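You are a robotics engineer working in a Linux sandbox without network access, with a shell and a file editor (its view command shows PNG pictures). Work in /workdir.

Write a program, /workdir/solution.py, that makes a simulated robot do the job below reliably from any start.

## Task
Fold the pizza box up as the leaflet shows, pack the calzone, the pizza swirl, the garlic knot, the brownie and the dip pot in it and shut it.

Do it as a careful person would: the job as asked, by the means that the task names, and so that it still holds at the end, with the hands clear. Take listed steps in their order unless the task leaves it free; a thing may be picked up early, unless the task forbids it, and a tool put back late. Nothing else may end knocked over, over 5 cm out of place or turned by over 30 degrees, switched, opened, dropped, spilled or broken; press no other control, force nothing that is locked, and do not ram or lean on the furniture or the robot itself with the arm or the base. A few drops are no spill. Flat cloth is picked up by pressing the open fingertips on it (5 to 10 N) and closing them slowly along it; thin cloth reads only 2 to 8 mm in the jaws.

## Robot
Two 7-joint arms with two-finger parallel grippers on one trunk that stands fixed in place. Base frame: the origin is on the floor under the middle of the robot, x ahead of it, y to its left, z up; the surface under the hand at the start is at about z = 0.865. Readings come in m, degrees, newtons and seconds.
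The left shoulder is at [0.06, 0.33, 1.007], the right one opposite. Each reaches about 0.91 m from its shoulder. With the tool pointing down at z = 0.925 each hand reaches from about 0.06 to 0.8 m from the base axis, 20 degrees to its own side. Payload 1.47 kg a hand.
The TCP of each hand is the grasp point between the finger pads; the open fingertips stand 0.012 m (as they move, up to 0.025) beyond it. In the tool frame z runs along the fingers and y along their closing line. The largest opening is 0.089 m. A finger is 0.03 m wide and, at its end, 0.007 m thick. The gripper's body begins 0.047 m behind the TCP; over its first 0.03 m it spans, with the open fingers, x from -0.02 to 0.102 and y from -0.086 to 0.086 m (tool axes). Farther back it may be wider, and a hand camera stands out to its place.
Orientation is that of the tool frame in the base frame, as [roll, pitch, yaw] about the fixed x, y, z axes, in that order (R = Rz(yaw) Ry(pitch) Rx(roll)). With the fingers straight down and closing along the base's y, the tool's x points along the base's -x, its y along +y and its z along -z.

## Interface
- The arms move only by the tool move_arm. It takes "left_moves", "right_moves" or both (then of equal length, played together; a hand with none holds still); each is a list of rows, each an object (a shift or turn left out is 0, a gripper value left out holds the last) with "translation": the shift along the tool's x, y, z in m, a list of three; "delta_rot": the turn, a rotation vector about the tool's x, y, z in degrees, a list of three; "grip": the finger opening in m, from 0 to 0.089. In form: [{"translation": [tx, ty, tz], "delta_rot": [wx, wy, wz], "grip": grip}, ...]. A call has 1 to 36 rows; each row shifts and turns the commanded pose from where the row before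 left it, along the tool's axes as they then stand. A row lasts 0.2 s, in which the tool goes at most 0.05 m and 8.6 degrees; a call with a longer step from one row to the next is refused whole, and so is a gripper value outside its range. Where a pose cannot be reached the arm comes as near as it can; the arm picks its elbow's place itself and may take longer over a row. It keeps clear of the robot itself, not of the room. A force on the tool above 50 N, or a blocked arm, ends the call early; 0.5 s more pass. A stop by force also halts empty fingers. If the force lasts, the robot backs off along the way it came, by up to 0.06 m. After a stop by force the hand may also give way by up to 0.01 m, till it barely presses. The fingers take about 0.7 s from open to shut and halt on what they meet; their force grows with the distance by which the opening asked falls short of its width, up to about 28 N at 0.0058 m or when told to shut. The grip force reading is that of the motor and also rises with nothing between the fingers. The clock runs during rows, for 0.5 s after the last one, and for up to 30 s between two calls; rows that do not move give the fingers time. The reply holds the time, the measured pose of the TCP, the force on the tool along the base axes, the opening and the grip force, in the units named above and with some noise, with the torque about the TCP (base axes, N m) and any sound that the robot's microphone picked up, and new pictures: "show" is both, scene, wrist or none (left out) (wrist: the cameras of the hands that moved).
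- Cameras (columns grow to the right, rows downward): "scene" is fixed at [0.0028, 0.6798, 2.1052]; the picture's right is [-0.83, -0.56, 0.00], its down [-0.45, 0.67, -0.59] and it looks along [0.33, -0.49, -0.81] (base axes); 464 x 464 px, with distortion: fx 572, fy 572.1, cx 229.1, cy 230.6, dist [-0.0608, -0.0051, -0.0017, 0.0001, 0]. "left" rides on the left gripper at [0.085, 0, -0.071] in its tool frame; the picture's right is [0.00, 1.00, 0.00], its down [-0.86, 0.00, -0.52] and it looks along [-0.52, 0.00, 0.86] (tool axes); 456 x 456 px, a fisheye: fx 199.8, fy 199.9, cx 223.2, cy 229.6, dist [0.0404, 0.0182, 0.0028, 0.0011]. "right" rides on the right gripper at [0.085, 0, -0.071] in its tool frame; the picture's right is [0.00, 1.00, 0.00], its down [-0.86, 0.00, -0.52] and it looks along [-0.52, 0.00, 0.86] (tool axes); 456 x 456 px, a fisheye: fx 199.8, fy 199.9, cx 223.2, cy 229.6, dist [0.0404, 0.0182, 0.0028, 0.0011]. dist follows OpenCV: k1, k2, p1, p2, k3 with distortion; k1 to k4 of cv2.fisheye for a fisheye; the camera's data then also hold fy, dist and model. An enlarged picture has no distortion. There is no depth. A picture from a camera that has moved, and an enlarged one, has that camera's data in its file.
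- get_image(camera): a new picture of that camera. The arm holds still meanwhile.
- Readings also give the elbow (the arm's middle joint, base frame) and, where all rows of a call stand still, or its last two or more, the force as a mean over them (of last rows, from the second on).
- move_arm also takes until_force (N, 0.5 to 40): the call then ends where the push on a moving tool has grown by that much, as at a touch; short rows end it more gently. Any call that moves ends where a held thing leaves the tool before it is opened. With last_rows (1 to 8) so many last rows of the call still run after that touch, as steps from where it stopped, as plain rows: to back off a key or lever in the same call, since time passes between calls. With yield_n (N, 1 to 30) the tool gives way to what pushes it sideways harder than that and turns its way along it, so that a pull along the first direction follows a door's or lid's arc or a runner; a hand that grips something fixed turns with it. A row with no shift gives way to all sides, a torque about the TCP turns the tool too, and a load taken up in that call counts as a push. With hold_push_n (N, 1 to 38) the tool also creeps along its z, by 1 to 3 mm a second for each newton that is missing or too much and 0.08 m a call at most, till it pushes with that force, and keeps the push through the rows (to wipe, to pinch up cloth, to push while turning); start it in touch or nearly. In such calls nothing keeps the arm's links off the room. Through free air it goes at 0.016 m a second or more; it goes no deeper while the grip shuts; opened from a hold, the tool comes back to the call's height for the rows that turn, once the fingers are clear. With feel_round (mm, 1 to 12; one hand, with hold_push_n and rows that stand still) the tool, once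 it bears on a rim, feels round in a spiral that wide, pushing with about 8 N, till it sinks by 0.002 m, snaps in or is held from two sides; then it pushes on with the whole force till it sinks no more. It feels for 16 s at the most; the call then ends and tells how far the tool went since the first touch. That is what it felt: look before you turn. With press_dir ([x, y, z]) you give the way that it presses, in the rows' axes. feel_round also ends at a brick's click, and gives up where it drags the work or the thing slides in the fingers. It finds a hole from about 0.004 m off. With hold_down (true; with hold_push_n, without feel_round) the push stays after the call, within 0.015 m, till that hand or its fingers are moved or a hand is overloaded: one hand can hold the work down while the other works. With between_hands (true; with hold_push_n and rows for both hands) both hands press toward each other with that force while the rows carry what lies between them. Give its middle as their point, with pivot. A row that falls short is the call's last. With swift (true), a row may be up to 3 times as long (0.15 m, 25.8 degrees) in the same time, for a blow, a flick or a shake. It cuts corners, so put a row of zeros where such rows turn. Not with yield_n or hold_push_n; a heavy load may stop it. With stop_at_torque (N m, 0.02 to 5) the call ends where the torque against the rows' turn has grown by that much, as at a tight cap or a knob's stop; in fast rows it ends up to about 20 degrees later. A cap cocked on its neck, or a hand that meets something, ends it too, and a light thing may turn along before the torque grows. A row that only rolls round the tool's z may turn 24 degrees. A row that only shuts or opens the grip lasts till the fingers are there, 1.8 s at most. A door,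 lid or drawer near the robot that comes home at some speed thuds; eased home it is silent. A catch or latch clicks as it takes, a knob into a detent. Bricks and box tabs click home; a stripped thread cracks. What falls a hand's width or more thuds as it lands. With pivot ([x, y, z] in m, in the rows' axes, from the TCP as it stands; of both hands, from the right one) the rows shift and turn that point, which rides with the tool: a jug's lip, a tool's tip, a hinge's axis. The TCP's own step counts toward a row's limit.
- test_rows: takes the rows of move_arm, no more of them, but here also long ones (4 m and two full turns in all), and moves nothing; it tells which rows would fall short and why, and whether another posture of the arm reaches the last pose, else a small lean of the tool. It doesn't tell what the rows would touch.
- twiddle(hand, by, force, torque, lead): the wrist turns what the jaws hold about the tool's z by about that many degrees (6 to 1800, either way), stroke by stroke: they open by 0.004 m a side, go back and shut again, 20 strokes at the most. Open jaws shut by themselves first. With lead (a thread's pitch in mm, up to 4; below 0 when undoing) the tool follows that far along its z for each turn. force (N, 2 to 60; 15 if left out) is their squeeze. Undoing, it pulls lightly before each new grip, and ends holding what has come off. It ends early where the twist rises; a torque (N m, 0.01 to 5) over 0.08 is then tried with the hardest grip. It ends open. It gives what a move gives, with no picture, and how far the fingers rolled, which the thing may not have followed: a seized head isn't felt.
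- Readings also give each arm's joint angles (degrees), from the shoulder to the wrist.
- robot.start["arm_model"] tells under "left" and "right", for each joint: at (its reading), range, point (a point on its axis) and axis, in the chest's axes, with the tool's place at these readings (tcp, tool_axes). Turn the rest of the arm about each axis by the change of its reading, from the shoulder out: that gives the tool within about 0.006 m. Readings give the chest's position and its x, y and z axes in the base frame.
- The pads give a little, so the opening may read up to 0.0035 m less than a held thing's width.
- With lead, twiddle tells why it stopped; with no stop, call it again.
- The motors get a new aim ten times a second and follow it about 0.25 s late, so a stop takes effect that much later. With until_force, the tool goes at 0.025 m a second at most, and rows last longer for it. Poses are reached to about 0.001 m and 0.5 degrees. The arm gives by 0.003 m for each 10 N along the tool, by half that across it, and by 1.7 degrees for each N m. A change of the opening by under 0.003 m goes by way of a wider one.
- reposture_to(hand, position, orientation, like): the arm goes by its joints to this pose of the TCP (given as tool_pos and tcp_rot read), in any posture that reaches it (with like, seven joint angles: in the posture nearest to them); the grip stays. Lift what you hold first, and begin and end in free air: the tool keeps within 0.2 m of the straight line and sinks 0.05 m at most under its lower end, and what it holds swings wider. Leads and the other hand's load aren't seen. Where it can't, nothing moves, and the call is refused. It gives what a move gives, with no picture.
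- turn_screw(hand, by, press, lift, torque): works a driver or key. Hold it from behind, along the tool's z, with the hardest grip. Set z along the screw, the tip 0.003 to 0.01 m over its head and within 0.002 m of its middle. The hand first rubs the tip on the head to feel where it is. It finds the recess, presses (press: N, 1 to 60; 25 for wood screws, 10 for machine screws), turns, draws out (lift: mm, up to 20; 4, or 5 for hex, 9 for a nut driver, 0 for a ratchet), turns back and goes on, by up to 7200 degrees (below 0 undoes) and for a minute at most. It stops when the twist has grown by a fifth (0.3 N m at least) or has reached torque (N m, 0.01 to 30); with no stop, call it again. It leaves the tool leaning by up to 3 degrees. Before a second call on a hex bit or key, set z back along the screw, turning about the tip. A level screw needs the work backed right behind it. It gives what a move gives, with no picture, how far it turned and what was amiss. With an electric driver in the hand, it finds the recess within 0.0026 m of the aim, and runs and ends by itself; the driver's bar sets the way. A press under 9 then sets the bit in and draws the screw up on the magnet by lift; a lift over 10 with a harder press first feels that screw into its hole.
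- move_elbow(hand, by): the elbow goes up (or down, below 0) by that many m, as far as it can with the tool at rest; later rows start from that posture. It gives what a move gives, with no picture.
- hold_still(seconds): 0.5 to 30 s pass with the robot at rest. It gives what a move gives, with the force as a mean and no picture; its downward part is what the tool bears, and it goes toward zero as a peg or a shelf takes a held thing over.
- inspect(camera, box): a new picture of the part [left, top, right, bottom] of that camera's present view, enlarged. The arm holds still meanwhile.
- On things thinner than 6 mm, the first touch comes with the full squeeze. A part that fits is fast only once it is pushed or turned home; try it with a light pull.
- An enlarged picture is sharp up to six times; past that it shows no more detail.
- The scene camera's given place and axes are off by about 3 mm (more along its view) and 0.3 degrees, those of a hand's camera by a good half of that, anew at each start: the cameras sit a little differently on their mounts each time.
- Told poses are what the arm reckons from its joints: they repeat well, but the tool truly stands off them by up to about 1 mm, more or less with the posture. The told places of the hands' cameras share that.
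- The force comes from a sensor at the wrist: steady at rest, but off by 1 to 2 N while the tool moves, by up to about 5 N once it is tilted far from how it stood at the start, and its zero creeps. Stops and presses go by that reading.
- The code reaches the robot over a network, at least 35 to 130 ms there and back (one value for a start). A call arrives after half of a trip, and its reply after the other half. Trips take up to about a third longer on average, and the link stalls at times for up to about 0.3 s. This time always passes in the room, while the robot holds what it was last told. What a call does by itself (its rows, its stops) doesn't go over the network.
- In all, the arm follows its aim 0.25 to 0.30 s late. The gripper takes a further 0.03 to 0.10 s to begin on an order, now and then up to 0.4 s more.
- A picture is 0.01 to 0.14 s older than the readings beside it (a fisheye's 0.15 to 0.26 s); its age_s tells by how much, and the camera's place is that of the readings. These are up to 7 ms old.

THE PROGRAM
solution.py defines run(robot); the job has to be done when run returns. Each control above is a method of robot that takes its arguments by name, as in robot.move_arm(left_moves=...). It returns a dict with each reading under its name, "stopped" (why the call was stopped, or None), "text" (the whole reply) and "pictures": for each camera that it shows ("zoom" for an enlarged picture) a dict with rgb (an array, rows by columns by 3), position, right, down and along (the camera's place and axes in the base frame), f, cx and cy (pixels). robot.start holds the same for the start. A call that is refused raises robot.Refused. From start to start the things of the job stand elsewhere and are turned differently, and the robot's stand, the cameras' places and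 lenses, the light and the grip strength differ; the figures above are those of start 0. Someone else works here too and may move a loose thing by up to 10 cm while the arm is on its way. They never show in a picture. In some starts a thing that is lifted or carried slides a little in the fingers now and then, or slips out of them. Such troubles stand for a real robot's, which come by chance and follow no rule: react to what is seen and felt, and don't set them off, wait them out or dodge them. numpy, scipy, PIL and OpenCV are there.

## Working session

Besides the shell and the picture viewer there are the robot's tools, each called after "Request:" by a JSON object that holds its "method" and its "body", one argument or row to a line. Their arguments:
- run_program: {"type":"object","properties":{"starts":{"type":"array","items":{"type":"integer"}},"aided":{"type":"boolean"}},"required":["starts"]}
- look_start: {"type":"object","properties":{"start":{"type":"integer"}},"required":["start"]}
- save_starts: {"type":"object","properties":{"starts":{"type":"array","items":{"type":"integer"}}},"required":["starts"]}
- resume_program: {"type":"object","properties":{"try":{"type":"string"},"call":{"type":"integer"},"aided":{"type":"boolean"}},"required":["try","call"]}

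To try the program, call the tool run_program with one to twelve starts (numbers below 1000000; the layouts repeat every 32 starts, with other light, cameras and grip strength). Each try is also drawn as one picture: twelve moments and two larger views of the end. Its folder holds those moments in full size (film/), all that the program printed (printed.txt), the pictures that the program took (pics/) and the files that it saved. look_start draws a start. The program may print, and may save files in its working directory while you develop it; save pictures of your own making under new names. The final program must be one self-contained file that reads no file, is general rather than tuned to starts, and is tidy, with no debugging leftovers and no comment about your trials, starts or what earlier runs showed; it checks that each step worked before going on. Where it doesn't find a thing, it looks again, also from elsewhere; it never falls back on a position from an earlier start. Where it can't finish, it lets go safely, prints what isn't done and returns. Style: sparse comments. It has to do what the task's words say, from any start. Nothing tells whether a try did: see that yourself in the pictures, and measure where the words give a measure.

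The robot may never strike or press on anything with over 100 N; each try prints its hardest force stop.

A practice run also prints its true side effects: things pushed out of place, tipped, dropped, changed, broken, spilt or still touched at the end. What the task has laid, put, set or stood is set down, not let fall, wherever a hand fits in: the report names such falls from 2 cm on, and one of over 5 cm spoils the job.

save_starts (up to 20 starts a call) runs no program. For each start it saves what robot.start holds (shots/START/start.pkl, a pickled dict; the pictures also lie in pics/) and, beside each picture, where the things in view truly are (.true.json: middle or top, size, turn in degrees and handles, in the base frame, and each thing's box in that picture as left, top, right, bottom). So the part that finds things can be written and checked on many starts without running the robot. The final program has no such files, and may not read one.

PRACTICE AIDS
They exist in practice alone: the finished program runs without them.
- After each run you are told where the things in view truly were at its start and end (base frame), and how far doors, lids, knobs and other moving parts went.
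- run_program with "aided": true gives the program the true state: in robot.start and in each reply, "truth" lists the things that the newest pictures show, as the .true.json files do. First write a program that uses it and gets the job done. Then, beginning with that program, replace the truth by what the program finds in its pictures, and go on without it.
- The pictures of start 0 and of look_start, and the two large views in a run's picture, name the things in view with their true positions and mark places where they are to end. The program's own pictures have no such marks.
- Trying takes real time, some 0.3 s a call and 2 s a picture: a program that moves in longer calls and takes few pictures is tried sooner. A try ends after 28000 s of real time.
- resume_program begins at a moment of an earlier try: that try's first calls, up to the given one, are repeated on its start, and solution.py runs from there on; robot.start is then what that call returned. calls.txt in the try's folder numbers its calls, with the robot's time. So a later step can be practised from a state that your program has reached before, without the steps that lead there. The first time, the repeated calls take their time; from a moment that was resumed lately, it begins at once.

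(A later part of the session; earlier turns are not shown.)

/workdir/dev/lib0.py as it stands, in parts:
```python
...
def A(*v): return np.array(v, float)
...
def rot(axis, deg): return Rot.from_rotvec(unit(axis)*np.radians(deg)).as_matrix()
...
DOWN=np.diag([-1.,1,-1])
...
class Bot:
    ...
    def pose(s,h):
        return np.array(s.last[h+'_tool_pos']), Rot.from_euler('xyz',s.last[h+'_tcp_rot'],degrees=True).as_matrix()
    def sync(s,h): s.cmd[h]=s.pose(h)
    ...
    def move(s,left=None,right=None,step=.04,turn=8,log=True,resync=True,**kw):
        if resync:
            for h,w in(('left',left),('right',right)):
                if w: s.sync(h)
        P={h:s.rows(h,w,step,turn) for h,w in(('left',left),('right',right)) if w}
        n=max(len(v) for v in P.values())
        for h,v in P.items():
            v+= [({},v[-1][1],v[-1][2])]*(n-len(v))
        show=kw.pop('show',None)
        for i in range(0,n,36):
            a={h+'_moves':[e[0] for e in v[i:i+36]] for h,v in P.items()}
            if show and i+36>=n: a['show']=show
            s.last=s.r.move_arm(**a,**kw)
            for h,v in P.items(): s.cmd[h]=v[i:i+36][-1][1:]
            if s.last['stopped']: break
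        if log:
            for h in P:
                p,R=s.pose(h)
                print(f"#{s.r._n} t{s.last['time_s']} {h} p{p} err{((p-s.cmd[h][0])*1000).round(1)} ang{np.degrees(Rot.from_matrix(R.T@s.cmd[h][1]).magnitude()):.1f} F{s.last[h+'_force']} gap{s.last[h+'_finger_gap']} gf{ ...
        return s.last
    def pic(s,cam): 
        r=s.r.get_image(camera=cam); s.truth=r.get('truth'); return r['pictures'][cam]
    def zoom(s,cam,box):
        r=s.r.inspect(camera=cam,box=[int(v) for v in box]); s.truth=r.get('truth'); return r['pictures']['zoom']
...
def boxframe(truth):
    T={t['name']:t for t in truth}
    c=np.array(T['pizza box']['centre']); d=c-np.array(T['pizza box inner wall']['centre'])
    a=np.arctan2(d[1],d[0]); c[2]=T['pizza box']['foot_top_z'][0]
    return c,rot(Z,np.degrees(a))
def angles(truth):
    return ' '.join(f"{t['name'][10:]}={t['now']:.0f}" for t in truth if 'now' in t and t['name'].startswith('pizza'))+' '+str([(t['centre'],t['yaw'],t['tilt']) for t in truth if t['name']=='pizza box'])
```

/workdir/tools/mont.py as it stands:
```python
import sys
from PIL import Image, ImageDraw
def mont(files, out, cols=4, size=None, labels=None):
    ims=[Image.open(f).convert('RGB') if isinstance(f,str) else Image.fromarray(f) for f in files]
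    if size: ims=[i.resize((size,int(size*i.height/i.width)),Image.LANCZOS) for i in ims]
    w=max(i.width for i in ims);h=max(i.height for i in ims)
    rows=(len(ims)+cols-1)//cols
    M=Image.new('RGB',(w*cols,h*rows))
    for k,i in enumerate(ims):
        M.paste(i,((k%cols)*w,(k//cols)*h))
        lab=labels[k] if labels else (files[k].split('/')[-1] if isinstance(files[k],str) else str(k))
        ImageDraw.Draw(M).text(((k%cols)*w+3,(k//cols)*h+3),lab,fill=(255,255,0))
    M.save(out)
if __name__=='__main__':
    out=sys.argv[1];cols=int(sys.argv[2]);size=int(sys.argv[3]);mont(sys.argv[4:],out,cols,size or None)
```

View /workdir/view/a.png

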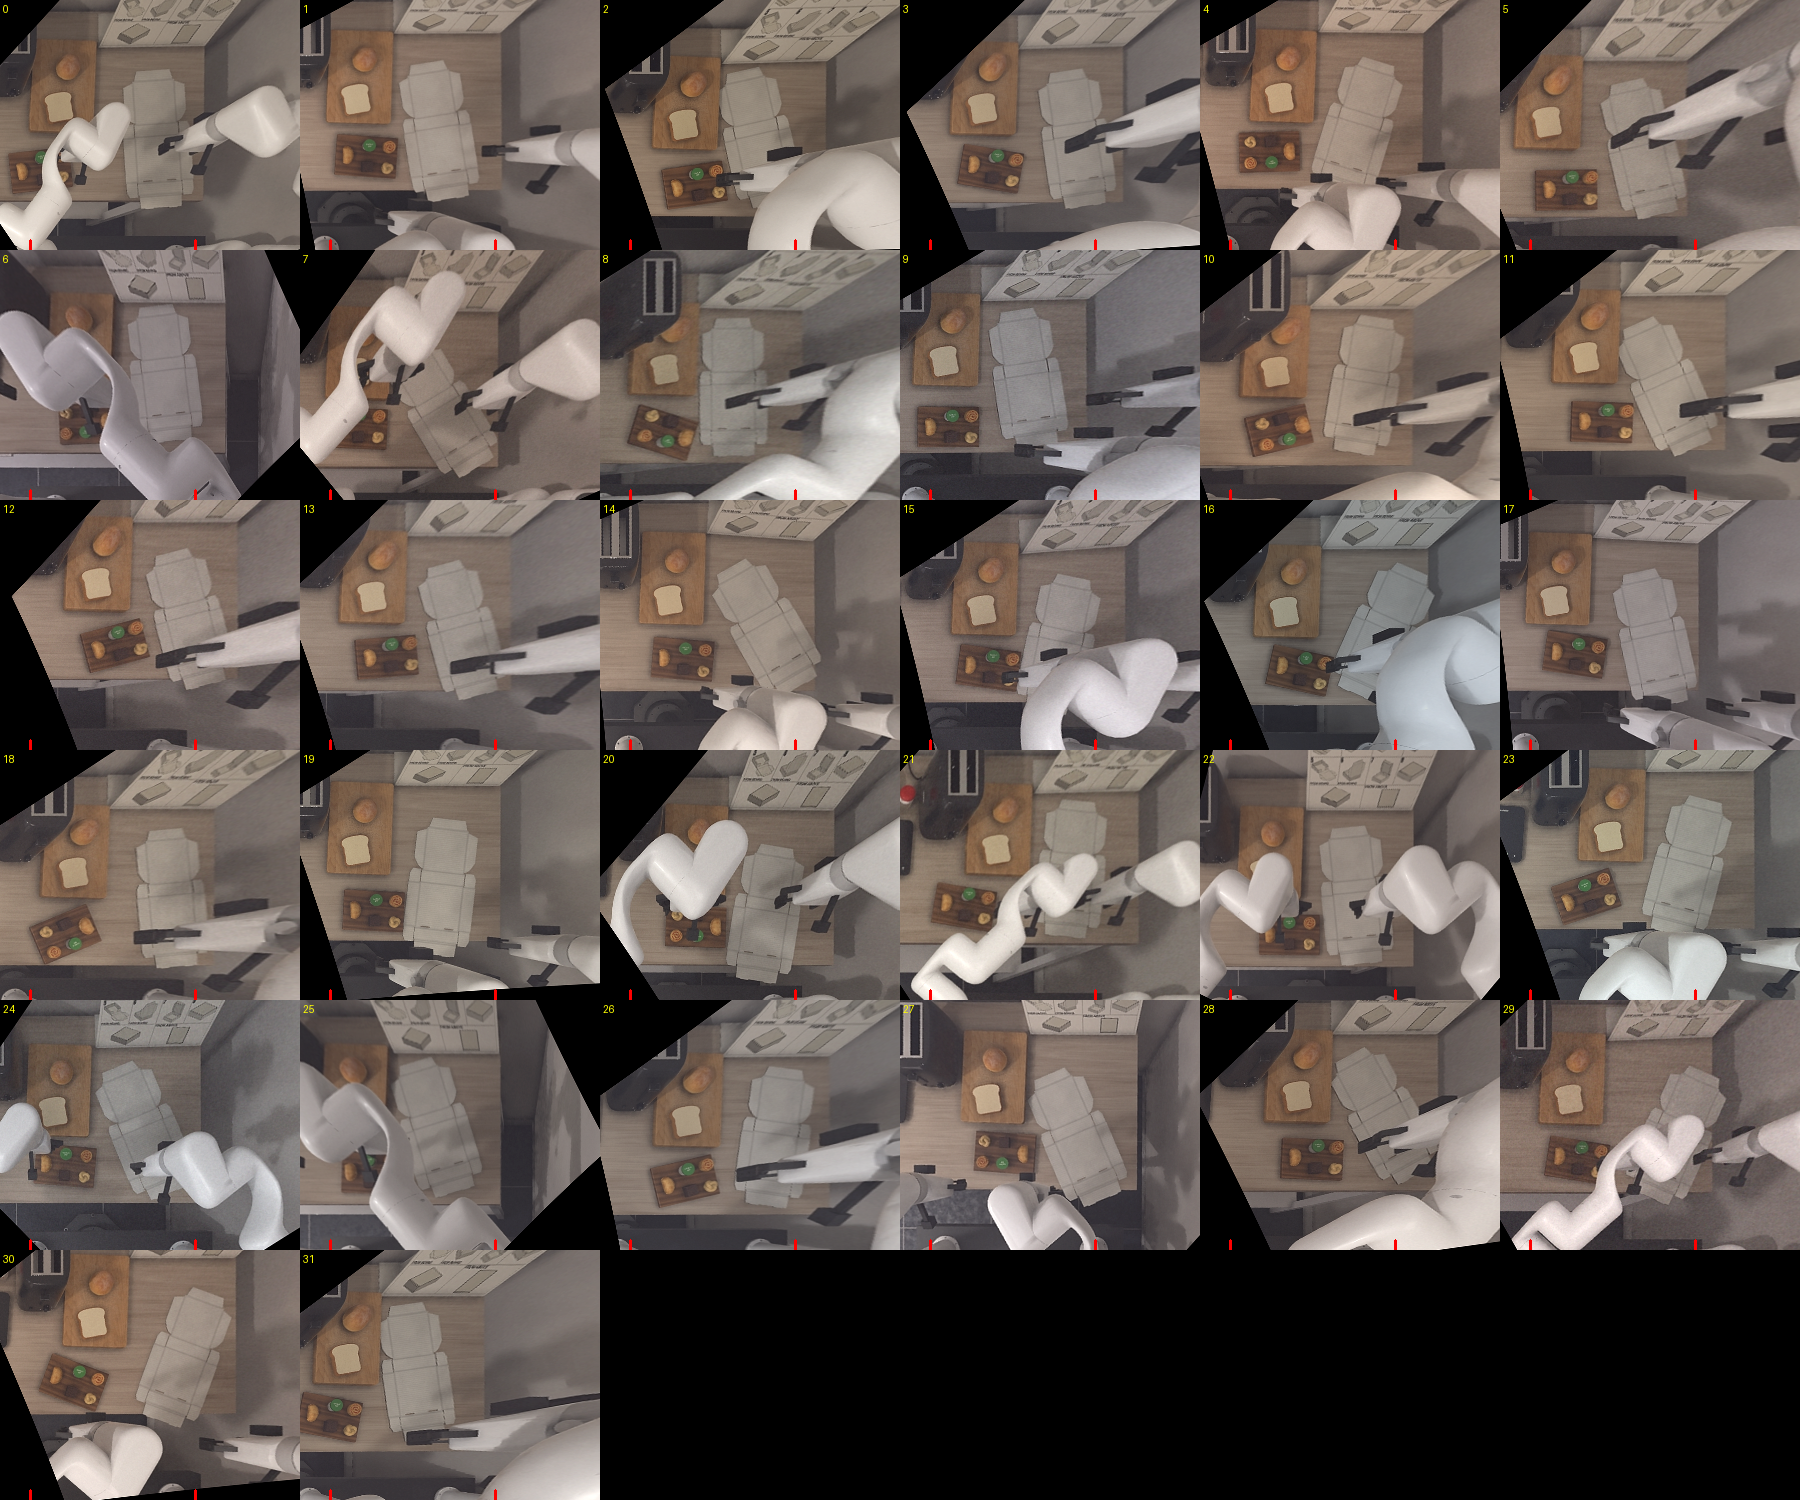

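```bash
cd /workdir; cat >> dev/lib0.py <<'E'
def tipz(g): return .012+np.sqrt(.055**2-(g/2-.009)**2)-.04204
def mm(*v): return np.array(v,float)/1000
class Dev(Bot):
    def __init__(s,robot,frame=None):
        super().__init__(robot)
        s.c,s.B=frame or boxframe(robot.start['truth'])
    def at(s,P,R,g=0,off=None,n=1):
        "finger point off (tool frame, from the tips' middle) at box point P (mm)"
        R=s.B@R; o=A(0,0,tipz(g))+(0 if off is None else mm(*off))
        return (s.c+s.B@mm(*P)-R@o,R,g,n)
    def where(s,h,off=(0,0,0)):
        p,R=s.pose(h); return (s.B.T@(p+R@(A(0,0,tipz(s.last[h+'_finger_gap']))+mm(*off))-s.c)*1000).round(1)
    def ang(s,tag=''):
        print('   ',tag,angles(s.last.get('truth') or []))
def extra(r):
    return ' | '.join(l for l in r['text'].split('\n') if not l.startswith(('left_','right_','chest','time_s','left joints allow','right joints allow','hardest press','stops so far')))
E
cat > dev/e1.py <<'E'
def run(robot):
    b=Dev(robot)
    RL=rot(X,-30)@rot(Z,90)@DOWN
    b.move(left=[b.at((0,120,200),RL)],right=[b.at((0,-120,150),DOWN,.089)])
    b.move(left=[b.at((0,50,20),RL)])
    b.move(left=[b.at((0,50,-10),RL)],until_force=8,step=.005); print(b.where('left')); b.ang()
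    print(robot.hold_still(seconds=1)['left_force'])
    g=.06; off=(0,-30,0)
    R=rot(X,8)@DOWN
    b.move(right=[b.at((0,-142,15),R,g,off,5)])
    b.move(right=[b.at((0,-142,-10),R,g,off)],until_force=3,step=.002); w=b.where('right',off); print(w)
    z=w[2]+.7
    b.move(right=[b.at((0,-142,z),R,g,off)])
    b.move(right=[b.at((0,-120,z),R,g,off)],until_force=4,step=.002); w=b.where('right',off); print(w)
    b.pic('scene');b.zoom('scene',[200,150,330,280]);print(angles(b.truth))
    r=w[1]+86.5
    for a in (5,10,20,30,45):
        b.move(right=[b.at((0,-86.5+(r+1)*np.cos(np.radians(a)),z-r*np.sin(np.radians(a))),R,g,off,2)]);b.ang(a)
    b.zoom('scene',[200,150,330,280]);b.pic('right');print(angles(b.truth))
E
./mk dev/lib0.py dev/e1.py
```

```text
(no output)
```

Request:
{"method": "run_program", "body": {
  "starts": [0],
  "aided": true
}}

```text
start 0: the program ran to its end; ended at 21 s after 17 calls; force stops 0; side effects: pizza is still touched; picture: runs/007_start0/film.png
truly, at the start (base frame, m): pizza box middle [0.454, -0.167, 0.866], turned -86.0 degrees; calzone middle [0.4, 0.377, 0.888], turned 11.0 degrees; pizza box inside top [0.456, -0.167, 0.868], turned -86.0 degrees; pizza swirl middle [0.459, 0.229, 0.886], turned -79.0 degrees; garlic knot middle [0.377, 0.221, 0.888], turned -79.0 degrees; brownie middle [0.368, 0.299, 0.887], turned -79.0 degrees; dip pot middle [0.45, 0.308, 0.888], turned -79.0 degrees; serving board middle [0.408, 0.303, 0.871], turned -83.0 degrees; pizza box left side middle [0.446, -0.056, 0.866], turned to 0.0 degrees (shut 90.0, open 0.0); pizza box left front ear middle [0.329, -0.065, 0.866], turned to -0.0 degrees (shut 90.0, open 0.0); pizza box front wall middle [0.339, -0.175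, 0.866], turned to -0.0 degrees (shut 90.0, open 0.0); pizza box wall top middle [0.311, -0.177, 0.866], turned to -0.0 degrees (shut 90.0, open 0.0); pizza box inner wall middle [0.285, -0.179, 0.866], turned to -0.0 degrees (shut 90.0, open 0.0); pizza box left back ear middle [0.561, -0.048, 0.866], turned to 0.0 degrees (shut 90.0, open 0.0); pizza box back wall middle [0.57, -0.159, 0.866], turned to -0.0 degrees (shut 90.0, open 0.0); slice of bread middle [0.645, 0.24, 0.893], turned -80.0 degrees
truly, at the end (base frame, m): pizza box middle [0.455, -0.166, 0.867], turned -86.0 degrees; calzone middle [0.4, 0.377, 0.888], turned 11.0 degrees; pizza box inside top [0.457, -0.166, 0.868], turned -86.0 degrees; pizza swirl middle [0.459, 0.229, 0.886], turned -79.0 degrees; garlic knot middle [0.377, 0.221, 0.888], turned -79.0 degrees; brownie middle [0.368, 0.299, 0.887], turned -79.0 degrees; dip pot middle [0.45, 0.308, 0.888], turned -79.0 degrees; pizza box left side middle [0.447, -0.055, 0.867], turned to 0.0 degrees (shut 90.0, open 0.0); pizza box right side middle [0.463, -0.276, 0.867], turned to -0.0 degrees (shut 90.0, open 0.0); pizza box left back ear middle [0.562, -0.048, 0.867], turned to 0.0 degrees (shut 90.0, open 0.0); pizza box left front ear middle [0.33, -0.064, 0.867], turned to 0.0 degrees (shut 90.0, open 0.0); pizza box right back ear middle [0.578, -0.268, 0.867], turned to 0.0 degrees (shut 90.0, open 0.0); pizza box right front ear middle [0.346, -0.284, 0.867], turned to 0.0 degrees (shut 90.0, open 0.0); pizza box front wall middle [0.34, -0.174, 0.867], turned to 0.0 degrees (shut 90.0, open 0.0); pizza box back wall middle [0.571, -0.158, 0.867], turned to 0.0 degrees (shut 90.0, open 0.0); pizza box wall top middle [0.312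, -0.176, 0.867], turned to -0.0 degrees (shut 90.0, open 0.0)
truly, parts that move: pizza box left side turns from 90 (shut) to 0 (open) degrees: 0 at the start, 0 to 0 on the way, 0 at the end; pizza box left front ear turns from 90 (shut) to 0 (open) degrees: -0 at the start, -0 to -0 on the way, 0 at the end; pizza box front wall turns from 90 (shut) to 0 (open) degrees: -0 at the start, -0 to -0 on the way, 0 at the end; pizza box wall top turns from 90 (shut) to 0 (open) degrees: -0 at the start, -0 to -0 on the way, -0 at the end; pizza box inner wall turns from 90 (shut) to 0 (open) degrees: -0 at the start, -0 to -0 on the way, -0 at the end; pizza box left back ear turns from 90 (shut) to 0 (open) degrees: 0 at the start, 0 to 0 on the way, 0 at the end; pizza box back wall turns from 90 (shut) to 0 (open) degrees: -0 at the start, -0 to -0 on the way, 0 at the end; pizza box right side turns from 90 (shut) to 0 (open) degrees: 0 at the start, 0 to 0 on the way, -0 at the end
.2813  0.8903] err[ 0.   0.6 -0.7] ang0.2 F[0.1, 0.1, 0.0] gap0.06 gf0.0 J[67, -14, -63, 138, -6, 49, -175]  
#9 t15.6 right p[ 0.4617 -0.2665  0.8929] err[ 1.1 -6.5  1.9] ang0.2 F[0.3, 0.7, 1.7] gap0.06 gf0.1 J[68, -13, -61, 137, -5, 49, -173] stopped in row 10 (right hand): the force on the tool changed by as much as was asked; the commanded pose now lies on the row's line, as far along as the tool got stopped in row 10 (right hand): the force on the tool changed by as much as was asked; the commanded pose now lies on the row's line, as far along as the tool got
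[   0.7 -126.7    3.2]
right side=-0 left side=0 right back ear=0 right front ear=0 left back ear=0 left front ear=0 front wall=0 back wall=0 wall top=-0 [([0.455, -0.166, 0.867], -86.0, 0)]
#12 t16.8 right p[ 0.4614 -0.2662  0.8933] err[ 0.4 -0.7 -1.2] ang0.4 F[1.0, -0.1, 1.7] gap0.06 gf0.5 J[68, -14, -61, 138, -5, 49, -174]  
    5 right side=-0 left side=0 right back ear=0 right front ear=0 left back ear=0 left front ear=0 front wall=0 back wall=0 wall top=-0 [([0.455, -0.166, 0.867], -86.0, 0)]
#13 t17.8 right p[ 0.4604 -0.2648  0.8981] err[-0.6  0.2  0.2] ang0.2 F[0.1, 0.0, 0.0] gap0.06 gf0.0 J[68, -14, -60, 137, -6, 50, -173]  
    10 right side=-0 left side=0 right front ear=0 right back ear=0 left back ear=0 left front ear=0 front wall=0 back wall=0 wall top=-0 [([0.455, -0.166, 0.867], -86.0, 0)]
#14 t18.8 right p[ 0.4608 -0.2632  0.9043] err[-0.   0.1 -0.4] ang0.6 F[-0.1, -0.1, -0.2] gap0.06 gf0.1 J[67, -15, -59, 137, -7, 51, -171]  
    20 right side=-0 left side=0 right front ear=0 right back ear=0 left back ear=0 left front ear=0 front wall=0 back wall=0 wall top=-0 [([0.455, -0.166, 0.867], -86.0, 0)]
#15 t19.8 right p[ 0.4603 -0.2604  0.911 ] err[-0.3 -0.  -0.1] ang0.4 F[-0.2, -0.1, -0.1] gap0.06 gf0.1 J[67, -16, -59, 136, -7, 52, -171]  
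    30 right side=-0 left side=0 right front ear=0 right back ear=0 left back ear=0 left front ear=0 front wall=0 back wall=0 wall top=-0 [([0.455, -0.166, 0.867], -86.0, 0)]
#16 t20.8 right p[ 0.4603 -0.2539  0.92  ] err[0.1 0.3 0.6] ang0.6 F[-0.1, 0.0, -0.5] gap0.06 gf0.1 J[66, -17, -57, 136, -8, 53, -169]  
    45 left side=0 right side=-0 left back ear=0 left front ear=0 right back ear=0 right front ear=0 front wall=0 back wall=0 wall top=-0 [([0.455, -0.166, 0.867], -86.0, 0)]
left side=0 right side=-0 left back ear=0 left front ear=0 right back ear=0 right front ear=0 front wall=0 back wall=0 wall top=-0 [([0.455, -0.166, 0.867], -86.0, 0)]
```

```bash
cd /workdir; head -14 runs/007_start0/printed.txt | cut -c1-330
```

```text
#2 t3.2 left p[ 0.4443 -0.0354  1.0858] err[-0.3 -0.2 -0.2] ang0.2 F[-0.1, 0.1, 0.0] gap0.0 gf19.5 J[65, -6, -28, 112, 24, 56, -60]  
#2 t3.2 right p[ 0.4624 -0.2864  1.0272] err[-0.1  0.3  0.2] ang0.2 F[0.0, 0.2, 0.0] gap0.0887 gf0.1 J[24, -15, -16, 122, -4, 73, -174]  
#3 t4.8 left p[ 0.4502 -0.1049  0.9062] err[0.6 0.1 0.2] ang0.2 F[0.1, -0.1, 0.2] gap0.0 gf19.5 J[68, 15, -26, 117, 49, 35, -79]  
#4 t6.5 left p[ 0.4498 -0.105   0.8962] err[ 0.2  0.  20.2] ang0.5 F[0.1, 0.2, 1.2] gap0.0 gf22.5 J[67, 16, -24, 118, 51, 34, -81] stopped in row 5 (left hand): the force on the tool changed by as much as was asked; the commanded pose now lies on the row's line, as far along as the tool got stopped in row 5 (left hand): the forc
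[ 0.3 49.9 10.3]
     left side=0 left back ear=0 left front ear=0 front wall=0 back wall=0 wall top=-0 right side=0 inner wall=-0 right front ear=0 [([0.455, -0.167, 0.866], -86.0, 0)]
[0.4, 0.1, 0.9]
#6 t9.7 right p[ 0.4623 -0.282   0.9046] err[ 0.1 -0.1 -0.2] ang0.3 F[0.0, 0.0, 0.0] gap0.06 gf0.1 J[62, -14, -57, 136, -5, 51, -175]  
#7 t12.1 right p[ 0.4623 -0.2815  0.8904] err[ 0.1  0.4 10.6] ang0.2 F[-0.4, 0.2, 0.7] gap0.06 gf0.1 J[68, -14, -63, 137, -5, 49, -176] stopped in row 9 (right hand): the force on the tool changed by as much as was asked; the commanded pose now lies on the row's line, as far along as the tool got stopped in row 9 (right hand): t
[   0.1 -141.5    0.5]
#8 t12.9 right p[ 0.4622 -0.2813  0.8903] err[ 0.   0.6 -0.7] ang0.2 F[0.1, 0.1, 0.0] gap0.06 gf0.0 J[67, -14, -63, 138, -6, 49, -175]  
#9 t15.6 right p[ 0.4617 -0.2665  0.8929] err[ 1.1 -6.5  1.9] ang0.2 F[0.3, 0.7, 1.7] gap0.06 gf0.1 J[68, -13, -61, 137, -5, 49, -173] stopped in row 10 (right hand): the force on the tool changed by as much as was asked; the commanded pose now lies on the row's line, as far along as the tool got stopped in row 10 (right hand): 
[   0.7 -126.7    3.2]
right side=-0 left side=0 right back ear=0 right front ear=0 left back ear=0 left front ear=0 front wall=0 back wall=0 wall top=-0 [([0.455, -0.166, 0.867], -86.0, 0)]
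```

```bash
cd /workdir; cat >> dev/lib0.py <<'E'
def extra(r):
    t=[l for l in r['text'].split('\n') if not l.startswith(('left_','right_','chest','time_s','left joints allow','right joints allow','hardest press','stops so far','stopped in'))]
    return ' | '.join(t)
def now(b,*names):
    T={t['name'][10:]:t for t in b.last.get('truth') or [] if t['name'].startswith('pizza box')}
    return ' '.join(f"{n}={T[n]['now']:.1f}" if n in T else n+'=?' for n in names)+(f" box{T['']['centre']} y{T['']['yaw']} t{T['']['tilt']}" if '' in T else '')
E
sed -i "s/s.last\['stopped'\] or '', extra/(s.last['stopped'] or '')[:75], extra/" dev/lib0.py
cat > dev/e1.py <<'E'
def run(robot):
    b=Dev(robot)
    RL=rot(X,-30)@rot(Z,180)@DOWN
    b.move(left=[b.at((0,150,200),rot(Z,90)@DOWN),b.at((0,120,200),RL)],right=[b.at((0,-120,150),rot(Z,-90)@DOWN,.089),b.at((0,-120,150),rot(Z,-180)@DOWN,.089)])
    b.move(left=[b.at((0,60,20),RL)])
    b.move(left=[b.at((0,60,-10),RL)],until_force=3,step=.005); w=b.where('left');print(w)
    b.move(left=[b.at(w-(0,0,3),RL)]);print(b.where('left'))
    g=.089; off=(0,44.5,0)
    R=rot(X,3)@rot(Z,180)@DOWN
    b.move(right=[b.at((0,-139,15),R,g,off,5)])
    b.move(right=[b.at((0,-139,-10),R,g,off)],until_force=3,step=.002); w=b.where('right',off); print(w)
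    z=w[2]-.7
    def go(P,tag=''):
        b.move(right=[b.at(P,R,g,off,2)],log=False,resync=False)
        print(np.round(P,1),b.where('right',off),b.last['right_force'],b.last['left_force'],b.last['right_finger_gap'],now(b,'right side'))
    b.sync('right')
    for y in np.arange(-138,-130,1.):
        go((0,y,z))
        if b.last['right_force'][1]<-5:break
    b.zoom('right',[100,200,200,300])
    r=y+86.5
    for a in (2,4,6,8,10,15,20,30,45):
        go((0,-86.5+(r)*np.cos(np.radians(a)),z-r*np.sin(np.radians(a))))
    b.zoom('scene',[200,150,330,280]);b.pic('right');print(angles(b.truth))
E
./mk dev/lib0.py dev/e1.py
```

```text
(no output)
```

Request:
{"method": "run_program", "body": {
  "starts": [0],
  "aided": true
}}

```text
start 0: the program ran to its end; ended at 31 s after 26 calls; force stops 0; side effects: pizza is still touched; picture: runs/008_start0/film.png
truly, at the start (base frame, m): pizza box middle [0.454, -0.167, 0.866], turned -86.0 degrees; calzone middle [0.4, 0.377, 0.888], turned 11.0 degrees; pizza box inside top [0.456, -0.167, 0.868], turned -86.0 degrees; pizza swirl middle [0.459, 0.229, 0.886], turned -79.0 degrees; garlic knot middle [0.377, 0.221, 0.888], turned -79.0 degrees; brownie middle [0.368, 0.299, 0.887], turned -79.0 degrees; dip pot middle [0.45, 0.308, 0.888], turned -79.0 degrees; serving board middle [0.408, 0.303, 0.871], turned -83.0 degrees; pizza box left side middle [0.446, -0.056, 0.866], turned to 0.0 degrees (shut 90.0, open 0.0); pizza box left front ear middle [0.329, -0.065, 0.866], turned to -0.0 degrees (shut 90.0, open 0.0); pizza box front wall middle [0.339, -0.175, 0.866], turned to -0.0 degrees (shut 90.0, open 0.0); pizza box wall top middle [0.311, -0.177, 0.866], turned to -0.0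 degrees (shut 90.0, open 0.0); pizza box inner wall middle [0.285, -0.179, 0.866], turned to -0.0 degrees (shut 90.0, open 0.0); pizza box left back ear middle [0.561, -0.048, 0.866], turned to 0.0 degrees (shut 90.0, open 0.0); pizza box back wall middle [0.57, -0.159, 0.866], turned to -0.0 degrees (shut 90.0, open 0.0); slice of bread middle [0.645, 0.24, 0.893], turned -80.0 degrees
truly, at the end (base frame, m): pizza box middle [0.454, -0.164, 0.866], turned -86.0 degrees; calzone middle [0.4, 0.377, 0.888], turned 11.0 degrees; pizza box inside top [0.456, -0.164, 0.868], turned -86.0 degrees; pizza swirl middle [0.459, 0.229, 0.886], turned -79.0 degrees; garlic knot middle [0.377, 0.221, 0.888], turned -79.0 degrees; brownie middle [0.368, 0.299, 0.887], turned -79.0 degrees; dip pot middle [0.45, 0.308, 0.888], turned -79.0 degrees; pizza box left side middle [0.448, -0.053, 0.867], turned to 0.0 degrees (shut 90.0, open 0.0); pizza box right side middle [0.461, -0.274, 0.867], turned to 0.0 degrees (shut 90.0, open 0.0); pizza box left back ear middle [0.563, -0.046, 0.867], turned to 0.0 degrees (shut 90.0, open 0.0); pizza box left front ear middle [0.33, -0.061, 0.867], turned to -0.0 degrees (shut 90.0, open 0.0); pizza box right back ear middle [0.576, -0.267, 0.867], turned to 0.0 degrees (shut 90.0, open 0.0); pizza box right front ear middle [0.344, -0.281, 0.867], turned to 0.0 degrees (shut 90.0, open 0.0); pizza box front wall middle [0.339, -0.171, 0.866], turned to 0.0 degrees (shut 90.0, open 0.0); pizza box back wall middle [0.57, -0.157, 0.866], turned to 0.0 degrees (shut 90.0, open 0.0); pizza box wall top middle [0.311, -0.172, 0.867], turned to -0.0 degrees (shut 90.0, open 0.0)
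truly, parts that move: pizza box left side turns from 90 (shut) to 0 (open) degrees: 0 at the start, 0 to 0 on the way, 0 at the end; pizza box left front ear turns from 90 (shut) to 0 (open) degrees: -0 at the start, -0 to -0 on the way, -0 at the end; pizza box front wall turns from 90 (shut) to 0 (open) degrees: -0 at the start, -0 to -0 on the way, 0 at the end; pizza box wall top turns from 90 (shut) to 0 (open) degrees: -0 at the start, -0 to -0 on the way, -0 at the end; pizza box inner wall turns from 90 (shut) to 0 (open) degrees: -0 at the start, -0 to -0 on the way, -0 at the end; pizza box left back ear turns from 90 (shut) to 0 (open) degrees: 0 at the start, 0 to 0 on the way, 0 at the end; pizza box back wall turns from 90 (shut) to 0 (open) degrees: -0 at the start, -0 to -0 on the way, 0 at the end; pizza box right side turns from 90 (shut) to 0 (open) degrees: 0 at the start, 0 to 0 on the way, 0 at the end
 [   0.1 -138.5   -0.2] [0.1, 0.0, 2.5] [-0.1, -0.1, 1.2] 0.0887 right side=0.0 box[0.455, -0.167, 0.866] y-86.0 t0
[   0.  -137.    -0.9] [   0.1 -138.3   -0.1] [1.1, -1.4, 2.4] [-0.3, 0.1, 1.2] 0.0887 right side=0.0 box[0.455, -0.167, 0.866] y-86.0 t0
[   0.  -136.    -0.9] [  -0.4 -136.5   -0. ] [0.3, -1.3, 2.7] [-0.3, 0.1, 1.2] 0.0887 right side=0.0 box[0.455, -0.167, 0.866] y-86.0 t0
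[   0.  -135.    -0.9] [  -0.4 -136.5   -0. ] [0.2, -1.5, 2.8] [-0.2, 0.1, 1.2] 0.0887 right side=0.0 box[0.455, -0.167, 0.866] y-86.0 t0
[   0.  -134.    -0.9] [  -0.4 -135.    -0.1] [0.2, -1.6, 2.6] [-0.1, 0.2, 1.1] 0.0887 right side=0.0 box[0.455, -0.167, 0.866] y-86.0 t0
[   0.  -133.    -0.9] [  -0.3 -134.3   -0.2] [-0.2, -1.8, 2.9] [-0.1, 0.1, 1.0] 0.0887 right side=0.0 box[0.455, -0.167, 0.866] y-86.0 t0
[   0.  -132.    -0.9] [  -0.2 -133.4   -0.1] [0.2, -2.6, 2.5] [0.1, 0.5, 1.2] 0.0887 right side=-0.0 box[0.455, -0.166, 0.866] y-86.0 t0
[   0.  -131.    -0.9] [  -0.3 -132.5   -0.1] [0.1, -2.6, 3.0] [0.1, 0.4, 1.2] 0.0887 right side=-0.0 box[0.455, -0.165, 0.866] y-86.0 t0
[   0.  -131.     0.7] [  -1.4 -130.9    0.4] [-0.1, -0.5, -0.5] [0.0, 0.2, 0.8] 0.0887 right side=0.0 box[0.454, -0.164, 0.867] y-86.0 t0
[   0.  -130.9    2.2] [  -0.9 -130.9    2. ] [0.1, 0.0, -0.1] [-0.3, 0.2, 1.2] 0.0887 right side=0.0 box[0.454, -0.164, 0.866] y-86.0 t0
[   0.  -130.8    3.8] [  -0.2 -130.4    4.1] [0.1, -0.1, 0.0] [-0.2, -0.1, 1.1] 0.0887 right side=0.0 box[0.454, -0.164, 0.866] y-86.0 t0
[   0.  -130.6    5.3] [  -0.2 -130.4    5.9] [-0.1, -0.1, 0.0] [-0.5, 0.1, 1.1] 0.0887 right side=0.0 box[0.454, -0.164, 0.866] y-86.0 t0
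[   0.  -130.3    6.8] [  -0.1 -130.6    7.3] [-0.1, -0.1, -0.2] [-0.2, 0.0, 0.9] 0.0887 right side=0.0 box[0.454, -0.164, 0.866] y-86.0 t0
[   0.  -129.5   10.6] [  -0.7 -129.6   11.1] [0.1, 0.0, -0.4] [-0.2, -0.1, 0.9] 0.0887 right side=0.0 box[0.454, -0.164, 0.866] y-86.0 t0
[   0.  -128.3   14.3] [  -0.4 -127.9   14.4] [0.0, -0.3, -0.3] [-0.2, 0.0, 1.0] 0.0887 right side=0.0 box[0.454, -0.164, 0.866] y-86.0 t0
[   0.  -125.    21.3] [  -0.3 -125.    21.9] [0.1, 0.1, -0.2] [-0.1, 0.1, 1.0] 0.0887 right side=0.0 box[0.454, -0.164, 0.866] y-86.0 t0
[   0.  -118.    30.6] [   0.  -117.9   31.4] [0.1, -0.2, -0.3] [0.0, 0.1, 0.9] 0.0887 right side=0.0 box[0.454, -0.164, 0.866] y-86.0 t0
left side=0 right side=0 left back ear=0 left front ear=-0 right back ear=0 right front ear=0 front wall=0 back wall=0 wall top=-0 [([0.454, -0.164, 0.866], -86.0, 0)]
```

```bash
cd /workdir; head -10 runs/008_start0/printed.txt | cut -c1-300;  python3 tools/mont.py view/a.png 3 456 $(ls runs/008_start0/pics/*.png | grep -v 000_)
```

```text
#2 t5.4 left p[ 0.4445 -0.0354  1.087 ] err[-0.1 -0.2  1. ] ang0.2 F[-0.1, -0.1, 0.0] gap0.0 gf19.5 J[58, -6, -21, 112, 25, 56, 29]  
#2 t5.4 right p[ 0.4624 -0.2865  1.0273] err[-0.1  0.2  0.3] ang0.1 F[0.0, 0.1, 0.0] gap0.0887 gf0.1 J[5, -14, 1, 122, 0, 72, 2]  
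#3 t7.0 left p[ 0.4494 -0.0942  0.9051] err[ 0.5  0.9 -0.9] ang0.4 F[0.2, 0.3, 0.0] gap0.0 gf19.5 J[64, 14, -22, 119, 47, 34, 12]  
#4 t8.6 left p[ 0.449  -0.0948  0.891 ] err[ 0.1  0.3 15. ] ang0.3 F[0.2, 0.4, 0.8] gap0.0 gf19.9 J[63, 15, -20, 119, 50, 33, 9] stopped in row 5 (left hand): the force on the tool changed by as much as w 
[ 0.2 60.2  5. ]
#5 t9.4 left p[ 0.4492 -0.0948  0.8905] err[0.1 0.1 2.5] ang0.5 F[-1.0, 1.1, 4.2] gap0.0 gf19.7 J[63, 15, -20, 119, 51, 33, 8]  
[ 0.3 60.1  4.6]
#6 t11.1 right p[ 0.4604 -0.2621  0.8939] err[-0.3 -0.2 -0.4] ang0.2 F[0.0, 0.0, 0.0] gap0.0887 gf0.1 J[7, -7, 2, 137, 4, 49, 2]  
#7 t13.6 right p[ 0.4611 -0.2618  0.8791] err[0.4 0.1 9.8] ang0.2 F[0.2, -0.2, 0.5] gap0.0887 gf0.1 J[7, -5, 2, 138, 4, 47, 1] stopped in row 10 (right hand): the force on the tool changed by as much as 
[   0.5 -138.9   -0.2]
```

View /workdir/view/a.png

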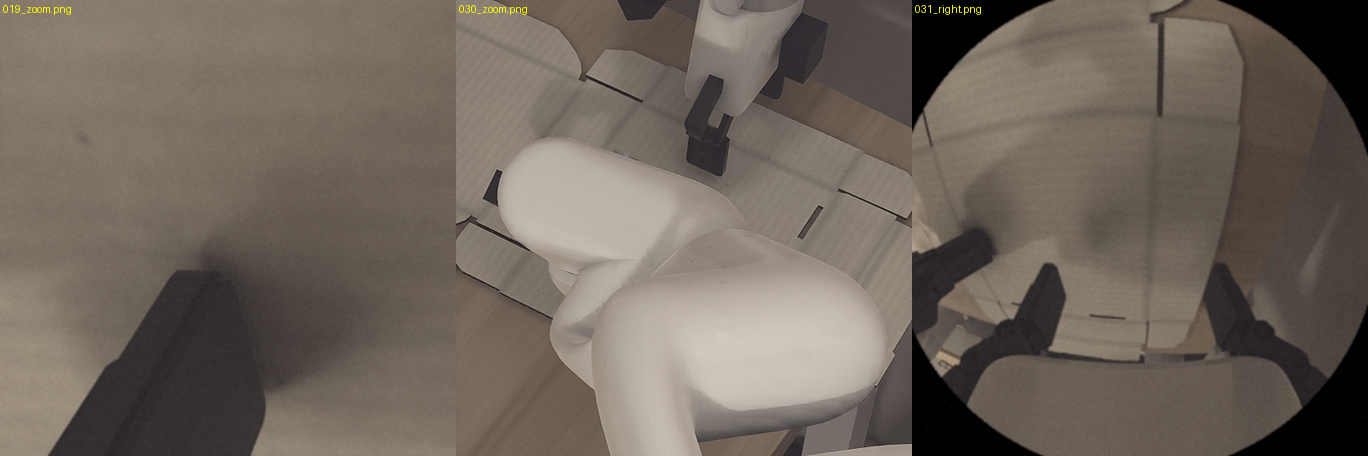

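```bash
cd /workdir; cat >> dev/lib0.py <<'E'
def hold(b,h,N=15,n=5):
    p,R=b.pose(h)
    b.last=b.r.move_arm(**{h+'_moves':[{}]*n},hold_push_n=N,hold_down=True,press_dir=(R.T@-Z).tolist())
    print('hold',h,b.where(h),b.last[h+'_force'],extra(b.last))
E
cat > dev/e1.py <<'E'
def run(robot):
    b=Dev(robot)
    RL=rot(X,-30)@rot(Z,180)@DOWN
    b.move(left=[b.at((0,150,200),rot(Z,90)@DOWN),b.at((0,120,200),RL)],right=[b.at((0,-120,150),rot(Z,-90)@DOWN,.089),b.at((0,-120,150),rot(Z,-180)@DOWN,.089)],log=False)
    b.move(left=[b.at((0,60,8),RL)])
    hold(b,'left')
    g=.089; off=(0,44.5,0)
    R=rot(X,3)@rot(Z,180)@DOWN
    b.move(right=[b.at((0,-139,8),R,g,off,5)])
    b.move(right=[b.at((0,-139,-10),R,g,off)],until_force=3,step=.002); w=b.where('right',off); print(w)
    z=w[2]-.7
    def go(P,tag=''):
        b.move(right=[b.at(P,R,g,off,2)],log=False,resync=False)
        print(np.round(P,1),b.where('right',off),b.last['right_force'],b.last['left_force'],b.last['right_finger_gap'],now(b,'right side'))
    b.sync('right')
    for y in np.arange(-135,-125,1.):
        go((0,y,z))
        if b.last['right_force'][1]<-7:break
    r=y+86.5
    for a in (2,4,6,8,10,15,20,30,45):
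        go((0,-86.5+(r)*np.cos(np.radians(a)),z-r*np.sin(np.radians(a))))
    b.zoom('scene',[200,150,330,280]);b.pic('right')
E
./mk dev/lib0.py dev/e1.py
```

```text
(no output)
```

Request:
{"method": "run_program", "body": {
  "starts": [0],
  "aided": true
}}

```text
start 0: the program ran to its end; ended at 28 s after 22 calls; force stops 0; side effects: pizza is still touched; picture: runs/009_start0/film.png
truly, at the start (base frame, m): pizza box middle [0.454, -0.167, 0.866], turned -86.0 degrees; calzone middle [0.4, 0.377, 0.888], turned 11.0 degrees; pizza box inside top [0.456, -0.167, 0.868], turned -86.0 degrees; pizza swirl middle [0.459, 0.229, 0.886], turned -79.0 degrees; garlic knot middle [0.377, 0.221, 0.888], turned -79.0 degrees; brownie middle [0.368, 0.299, 0.887], turned -79.0 degrees; dip pot middle [0.45, 0.308, 0.888], turned -79.0 degrees; serving board middle [0.408, 0.303, 0.871], turned -83.0 degrees; pizza box left side middle [0.446, -0.056, 0.866], turned to 0.0 degrees (shut 90.0, open 0.0); pizza box left front ear middle [0.329, -0.065, 0.866], turned to -0.0 degrees (shut 90.0, open 0.0); pizza box front wall middle [0.339, -0.175, 0.866], turned to -0.0 degrees (shut 90.0, open 0.0); pizza box wall top middle [0.311, -0.177, 0.866], turned to -0.0 degrees (shut 90.0, open 0.0); pizza box inner wall middle [0.285, -0.179, 0.866], turned to -0.0 degrees (shut 90.0, open 0.0); pizza box left back ear middle [0.561, -0.048, 0.866], turned to 0.0 degrees (shut 90.0, open 0.0); pizza box back wall middle [0.57, -0.159, 0.866], turned to -0.0 degrees (shut 90.0, open 0.0); slice of bread middle [0.645, 0.24, 0.893], turned -80.0 degrees
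truly, at the end (base frame, m): pizza box middle [0.456, -0.166, 0.866], turned -87.0 degrees; calzone middle [0.4, 0.377, 0.888], turned 11.0 degrees; pizza box inside top [0.458, -0.166, 0.868], turned -87.0 degrees; pizza swirl middle [0.459, 0.229, 0.886], turned -79.0 degrees; garlic knot middle [0.377, 0.221, 0.888], turned -79.0 degrees; brownie middle [0.368, 0.299, 0.887], turned -79.0 degrees; dip pot middle [0.45, 0.308, 0.888], turned -79.0 degrees; pizza box left side middle [0.449, -0.055, 0.867], turned to 1.4 degrees (shut 90.0, open 0.0); pizza box right side middle [0.462, -0.276, 0.871], turned to 10.4 degrees (shut 90.0, open 0.0); pizza box left back ear middle [0.564, -0.049, 0.867], turned to 0.1 degrees (shut 90.0, open 0.0); pizza box left front ear middle [0.332, -0.062, 0.867], turned to 0.0 degrees (shut 90.0, open 0.0); pizza box right front ear middle [0.345, -0.283, 0.871], turned to -0.0 degrees (shut 90.0, open 0.0); pizza box right back ear middle [0.577, -0.269, 0.871], turned to 0.0 degrees (shut 90.0, open 0.0); pizza box back wall middle [0.571, -0.159, 0.866], turned to 0.1 degrees (shut 90.0, open 0.0); pizza box front wall middle [0.34, -0.173, 0.867], turned to 0.2 degrees (shut 90.0, open 0.0); pizza box wall top middle [0.313, -0.174, 0.867], turned to -0.0 degrees (shut 90.0, open 0.0)
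truly, parts that move: pizza box left side turns from 90 (shut) to 0 (open) degrees: 0 at the start, 0 to 2.6 on the way, 1.4 at the end; pizza box left front ear turns from 90 (shut) to 0 (open) degrees: -0 at the start, -0 to -0 on the way, 0 at the end; pizza box front wall turns from 90 (shut) to 0 (open) degrees: -0 at the start, -0 to 0.2 on the way, 0.2 at the end; pizza box wall top turns from 90 (shut) to 0 (open) degrees: -0 at the start, -0 to -0 on the way, -0 at the end; pizza box inner wall turns from 90 (shut) to 0 (open) degrees: -0 at the start, -0 to -0 on the way, -0 at the end; pizza box left back ear turns from 90 (shut) to 0 (open) degrees: 0 at the start, 0 to 0.1 on the way, 0.1 at the end; pizza box back wall turns from 90 (shut) to 0 (open) degrees: -0 at the start, -0 to 0.9 on the way, 0.1 at the end; pizza box right side turns from 90 (shut) to 0 (open) degrees: 0 at the start, 0 to 12.2 on the way, 10.4 at the end
d left [ 1.5 60.3  3.6] [-4.3, 4.8, 15.5] 
#5 t10.5 right p[ 0.4603 -0.262   0.887 ] err[-0.4 -0.1 -0.3] ang0.1 F[0.0, -0.1, -0.2] gap0.0887 gf0.0 J[7, -6, 2, 138, 4, 48, 1]  
#6 t12.4 right p[ 0.4613 -0.2618  0.8791] err[0.6 0.1 9.8] ang0.1 F[-0.2, 0.1, 0.3] gap0.0887 gf0.0 J[7, -5, 2, 138, 4, 47, 1] stopped in row 7 (right hand): the force on the tool changed by as much as  
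[   0.5 -138.9   -0.2]
[   0.  -135.    -0.9] [   0.3 -135.3   -0.2] [0.5, -0.7, 1.5] [-3.8, 3.9, 15.2] 0.0887 right side=0.0 box[0.455, -0.168, 0.866] y-86.0 t0
[   0.  -134.    -0.9] [   0.3 -135.3   -0.2] [1.0, -0.3, 1.9] [-3.7, 4.0, 15.3] 0.0887 right side=0.0 box[0.455, -0.168, 0.866] y-86.0 t0
[   0.  -133.    -0.9] [   0.3 -135.2   -0.2] [0.5, -2.6, 2.2] [-3.6, 4.0, 15.2] 0.0887 right side=0.0 box[0.455, -0.168, 0.866] y-86.0 t0
[   0.  -132.    -0.9] [   0.3 -135.2   -0.1] [1.5, -4.3, 2.1] [-3.7, 4.1, 15.2] 0.0887 right side=0.0 box[0.455, -0.168, 0.866] y-86.0 t0
[   0.  -131.    -0.9] [   0.2 -135.1   -0. ] [0.9, -6.8, 2.4] [-3.6, 4.0, 15.2] 0.0891 right side=-0.0 box[0.455, -0.168, 0.866] y-86.0 t0
[   0.  -130.    -0.9] [   0.2 -135.     0.1] [2.6, -8.3, 0.5] [-3.6, 4.1, 15.2] 0.0891 right side=0.0 box[0.455, -0.168, 0.866] y-86.0 t0
[   0.  -130.     0.6] [   0.  -134.8    0.5] [2.7, -8.5, -0.6] [-3.6, 4.6, 15.3] 0.0891 right side=0.5 box[0.455, -0.168, 0.866] y-86.0 t0
[   0.  -129.9    2.1] [  -0.4 -134.7    1.5] [1.7, -9.3, -0.7] [-3.6, 4.4, 15.4] 0.0891 right side=1.7 box[0.455, -0.168, 0.866] y-86.0 t0
[   0.  -129.8    3.6] [  -0.5 -134.4    2.6] [1.1, -7.7, -1.0] [-3.9, 4.6, 15.4] 0.0887 right side=3.6 box[0.455, -0.167, 0.866] y-86.0 t0
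[   0.  -129.6    5.2] [  -0.6 -134.4    3.5] [1.4, -7.8, -1.4] [-3.8, 4.6, 15.3] 0.0887 right side=4.4 box[0.455, -0.167, 0.866] y-86.0 t0
[   0.  -129.3    6.7] [  -0.5 -134.1    4.9] [1.6, -7.9, -1.6] [-3.8, 4.5, 15.5] 0.0887 right side=6.1 box[0.455, -0.167, 0.866] y-86.0 t0
[   0.  -128.5   10.4] [  -0.7 -133.6    9.1] [1.7, -9.0, -1.9] [-3.8, 4.8, 15.5] 0.0891 right side=8.1 box[0.455, -0.167, 0.867] y-86.0 t1
[   0.  -127.4   14. ] [  -0.8 -132.9   12.4] [1.5, -10.8, -1.7] [-4.7, 5.7, 16.1] 0.0891 right side=9.7 box[0.455, -0.167, 0.868] y-86.0 t1
[   0.  -124.2   20.8] [  -0.1 -131.1   20.2] [2.3, -11.8, -1.5] [-4.2, 6.7, 15.4] 0.0891 right side=12.2 box[0.456, -0.166, 0.87] y-86.0 t3
[   0.  -117.3   29.9] [  -0.8 -117.6   29.8] [0.3, 0.2, -0.6] [-1.7, 4.2, 12.4] 0.0887 right side=10.4 box[0.456, -0.166, 0.866] y-87.0 t0
```

```bash
cd /workdir; head -12 $(ls -d runs/* | tail -1)/printed.txt | cut -c1-300
```

```text
#3 t7.2 left p[ 0.4495 -0.0932  0.8932] err[ 0.6  1.9 -0.8] ang0.3 F[0.1, -0.1, 0.4] gap0.0 gf19.5 J[64, 15, -22, 119, 49, 33, 9]  
hold left [ 1.5 60.3  3.6] [-4.3, 4.8, 15.5] 
#5 t10.5 right p[ 0.4603 -0.262   0.887 ] err[-0.4 -0.1 -0.3] ang0.1 F[0.0, -0.1, -0.2] gap0.0887 gf0.0 J[7, -6, 2, 138, 4, 48, 1]  
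#6 t12.4 right p[ 0.4613 -0.2618  0.8791] err[0.6 0.1 9.8] ang0.1 F[-0.2, 0.1, 0.3] gap0.0887 gf0.0 J[7, -5, 2, 138, 4, 47, 1] stopped in row 7 (right hand): the force on the tool changed by as much as  
[   0.5 -138.9   -0.2]
[   0.  -135.    -0.9] [   0.3 -135.3   -0.2] [0.5, -0.7, 1.5] [-3.8, 3.9, 15.2] 0.0887 right side=0.0 box[0.455, -0.168, 0.866] y-86.0 t0
[   0.  -134.    -0.9] [   0.3 -135.3   -0.2] [1.0, -0.3, 1.9] [-3.7, 4.0, 15.3] 0.0887 right side=0.0 box[0.455, -0.168, 0.866] y-86.0 t0
[   0.  -133.    -0.9] [   0.3 -135.2   -0.2] [0.5, -2.6, 2.2] [-3.6, 4.0, 15.2] 0.0887 right side=0.0 box[0.455, -0.168, 0.866] y-86.0 t0
[   0.  -132.    -0.9] [   0.3 -135.2   -0.1] [1.5, -4.3, 2.1] [-3.7, 4.1, 15.2] 0.0887 right side=0.0 box[0.455, -0.168, 0.866] y-86.0 t0
[   0.  -131.    -0.9] [   0.2 -135.1   -0. ] [0.9, -6.8, 2.4] [-3.6, 4.0, 15.2] 0.0891 right side=-0.0 box[0.455, -0.168, 0.866] y-86.0 t0
[   0.  -130.    -0.9] [   0.2 -135.     0.1] [2.6, -8.3, 0.5] [-3.6, 4.1, 15.2] 0.0891 right side=0.0 box[0.455, -0.168, 0.866] y-86.0 t0
[   0.  -130.     0.6] [   0.  -134.8    0.5] [2.7, -8.5, -0.6] [-3.6, 4.6, 15.3] 0.0891 right side=0.5 box[0.455, -0.168, 0.866] y-86.0 t0
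```

```bash
cd /workdir; cat > dev/e1.py <<'E'
def run(robot):
    b=Dev(robot)
    RL=rot(X,-35)@rot(Z,90)@DOWN
    b.move(left=[b.at((0,150,200),rot(Z,90)@DOWN,.08),b.at((0,120,200),RL,.08)],right=[b.at((0,-120,150),rot(Z,-90)@DOWN,.04),b.at((0,-120,150),rot(Z,-180)@DOWN,.04)],log=False)
    b.move(left=[b.at((0,30,14),RL,.08)])
    hold(b,'left',20)
    g=.04; off=(0,20,0)
    R=rot(X,5)@rot(Z,180)@DOWN
    b.move(right=[b.at((0,-139,8),R,g,off,5)],log=False)
    b.move(right=[b.at((0,-139,-10),R,g,off)],until_force=3,step=.002,log=False); w=b.where('right',off); print(w)
    z=w[2]-.7
    def go(P,tag=''):
        b.move(right=[b.at(P,R,g,off,2)],log=False,resync=False)
        print(tag,np.round(P,1),b.where('right',off),b.last['right_force'],b.last['left_force'],now(b,'right side'),extra(b.last))
    b.sync('right')
    for y in np.arange(-135,-125,1.):
        go((0,y,z))
        if b.last['right_force'][1]<-5:break
    r=y+86.5
    def arc(a): return A(0,-86.5+r*np.cos(np.radians(a)),z-r*np.sin(np.radians(a)))
    for a in (4,8,15,22,30,38,45,52): go(arc(a),a)
    go(arc(52)-(0,15,0),'back')
    for y in (-112,-106,-100,-94,-88):go((0,y,33))
    go((0,-110,33),'back')
    print(robot.hold_still(seconds=5) and '');go((0,-110,33),'5s')
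    for y in (-88,-82,-76):go((0,y,33))
    go((0,-100,33),'back')
    for y in (-76,-70,-64):go((0,y,33))
    go((0,-100,33),'back')
    robot.hold_still(seconds=20);go((0,-100,33),'20s')
    b.zoom('scene',[200,150,330,280]);b.pic('right')
E
./mk dev/lib0.py dev/e1.py
```

```text
(no output)
```

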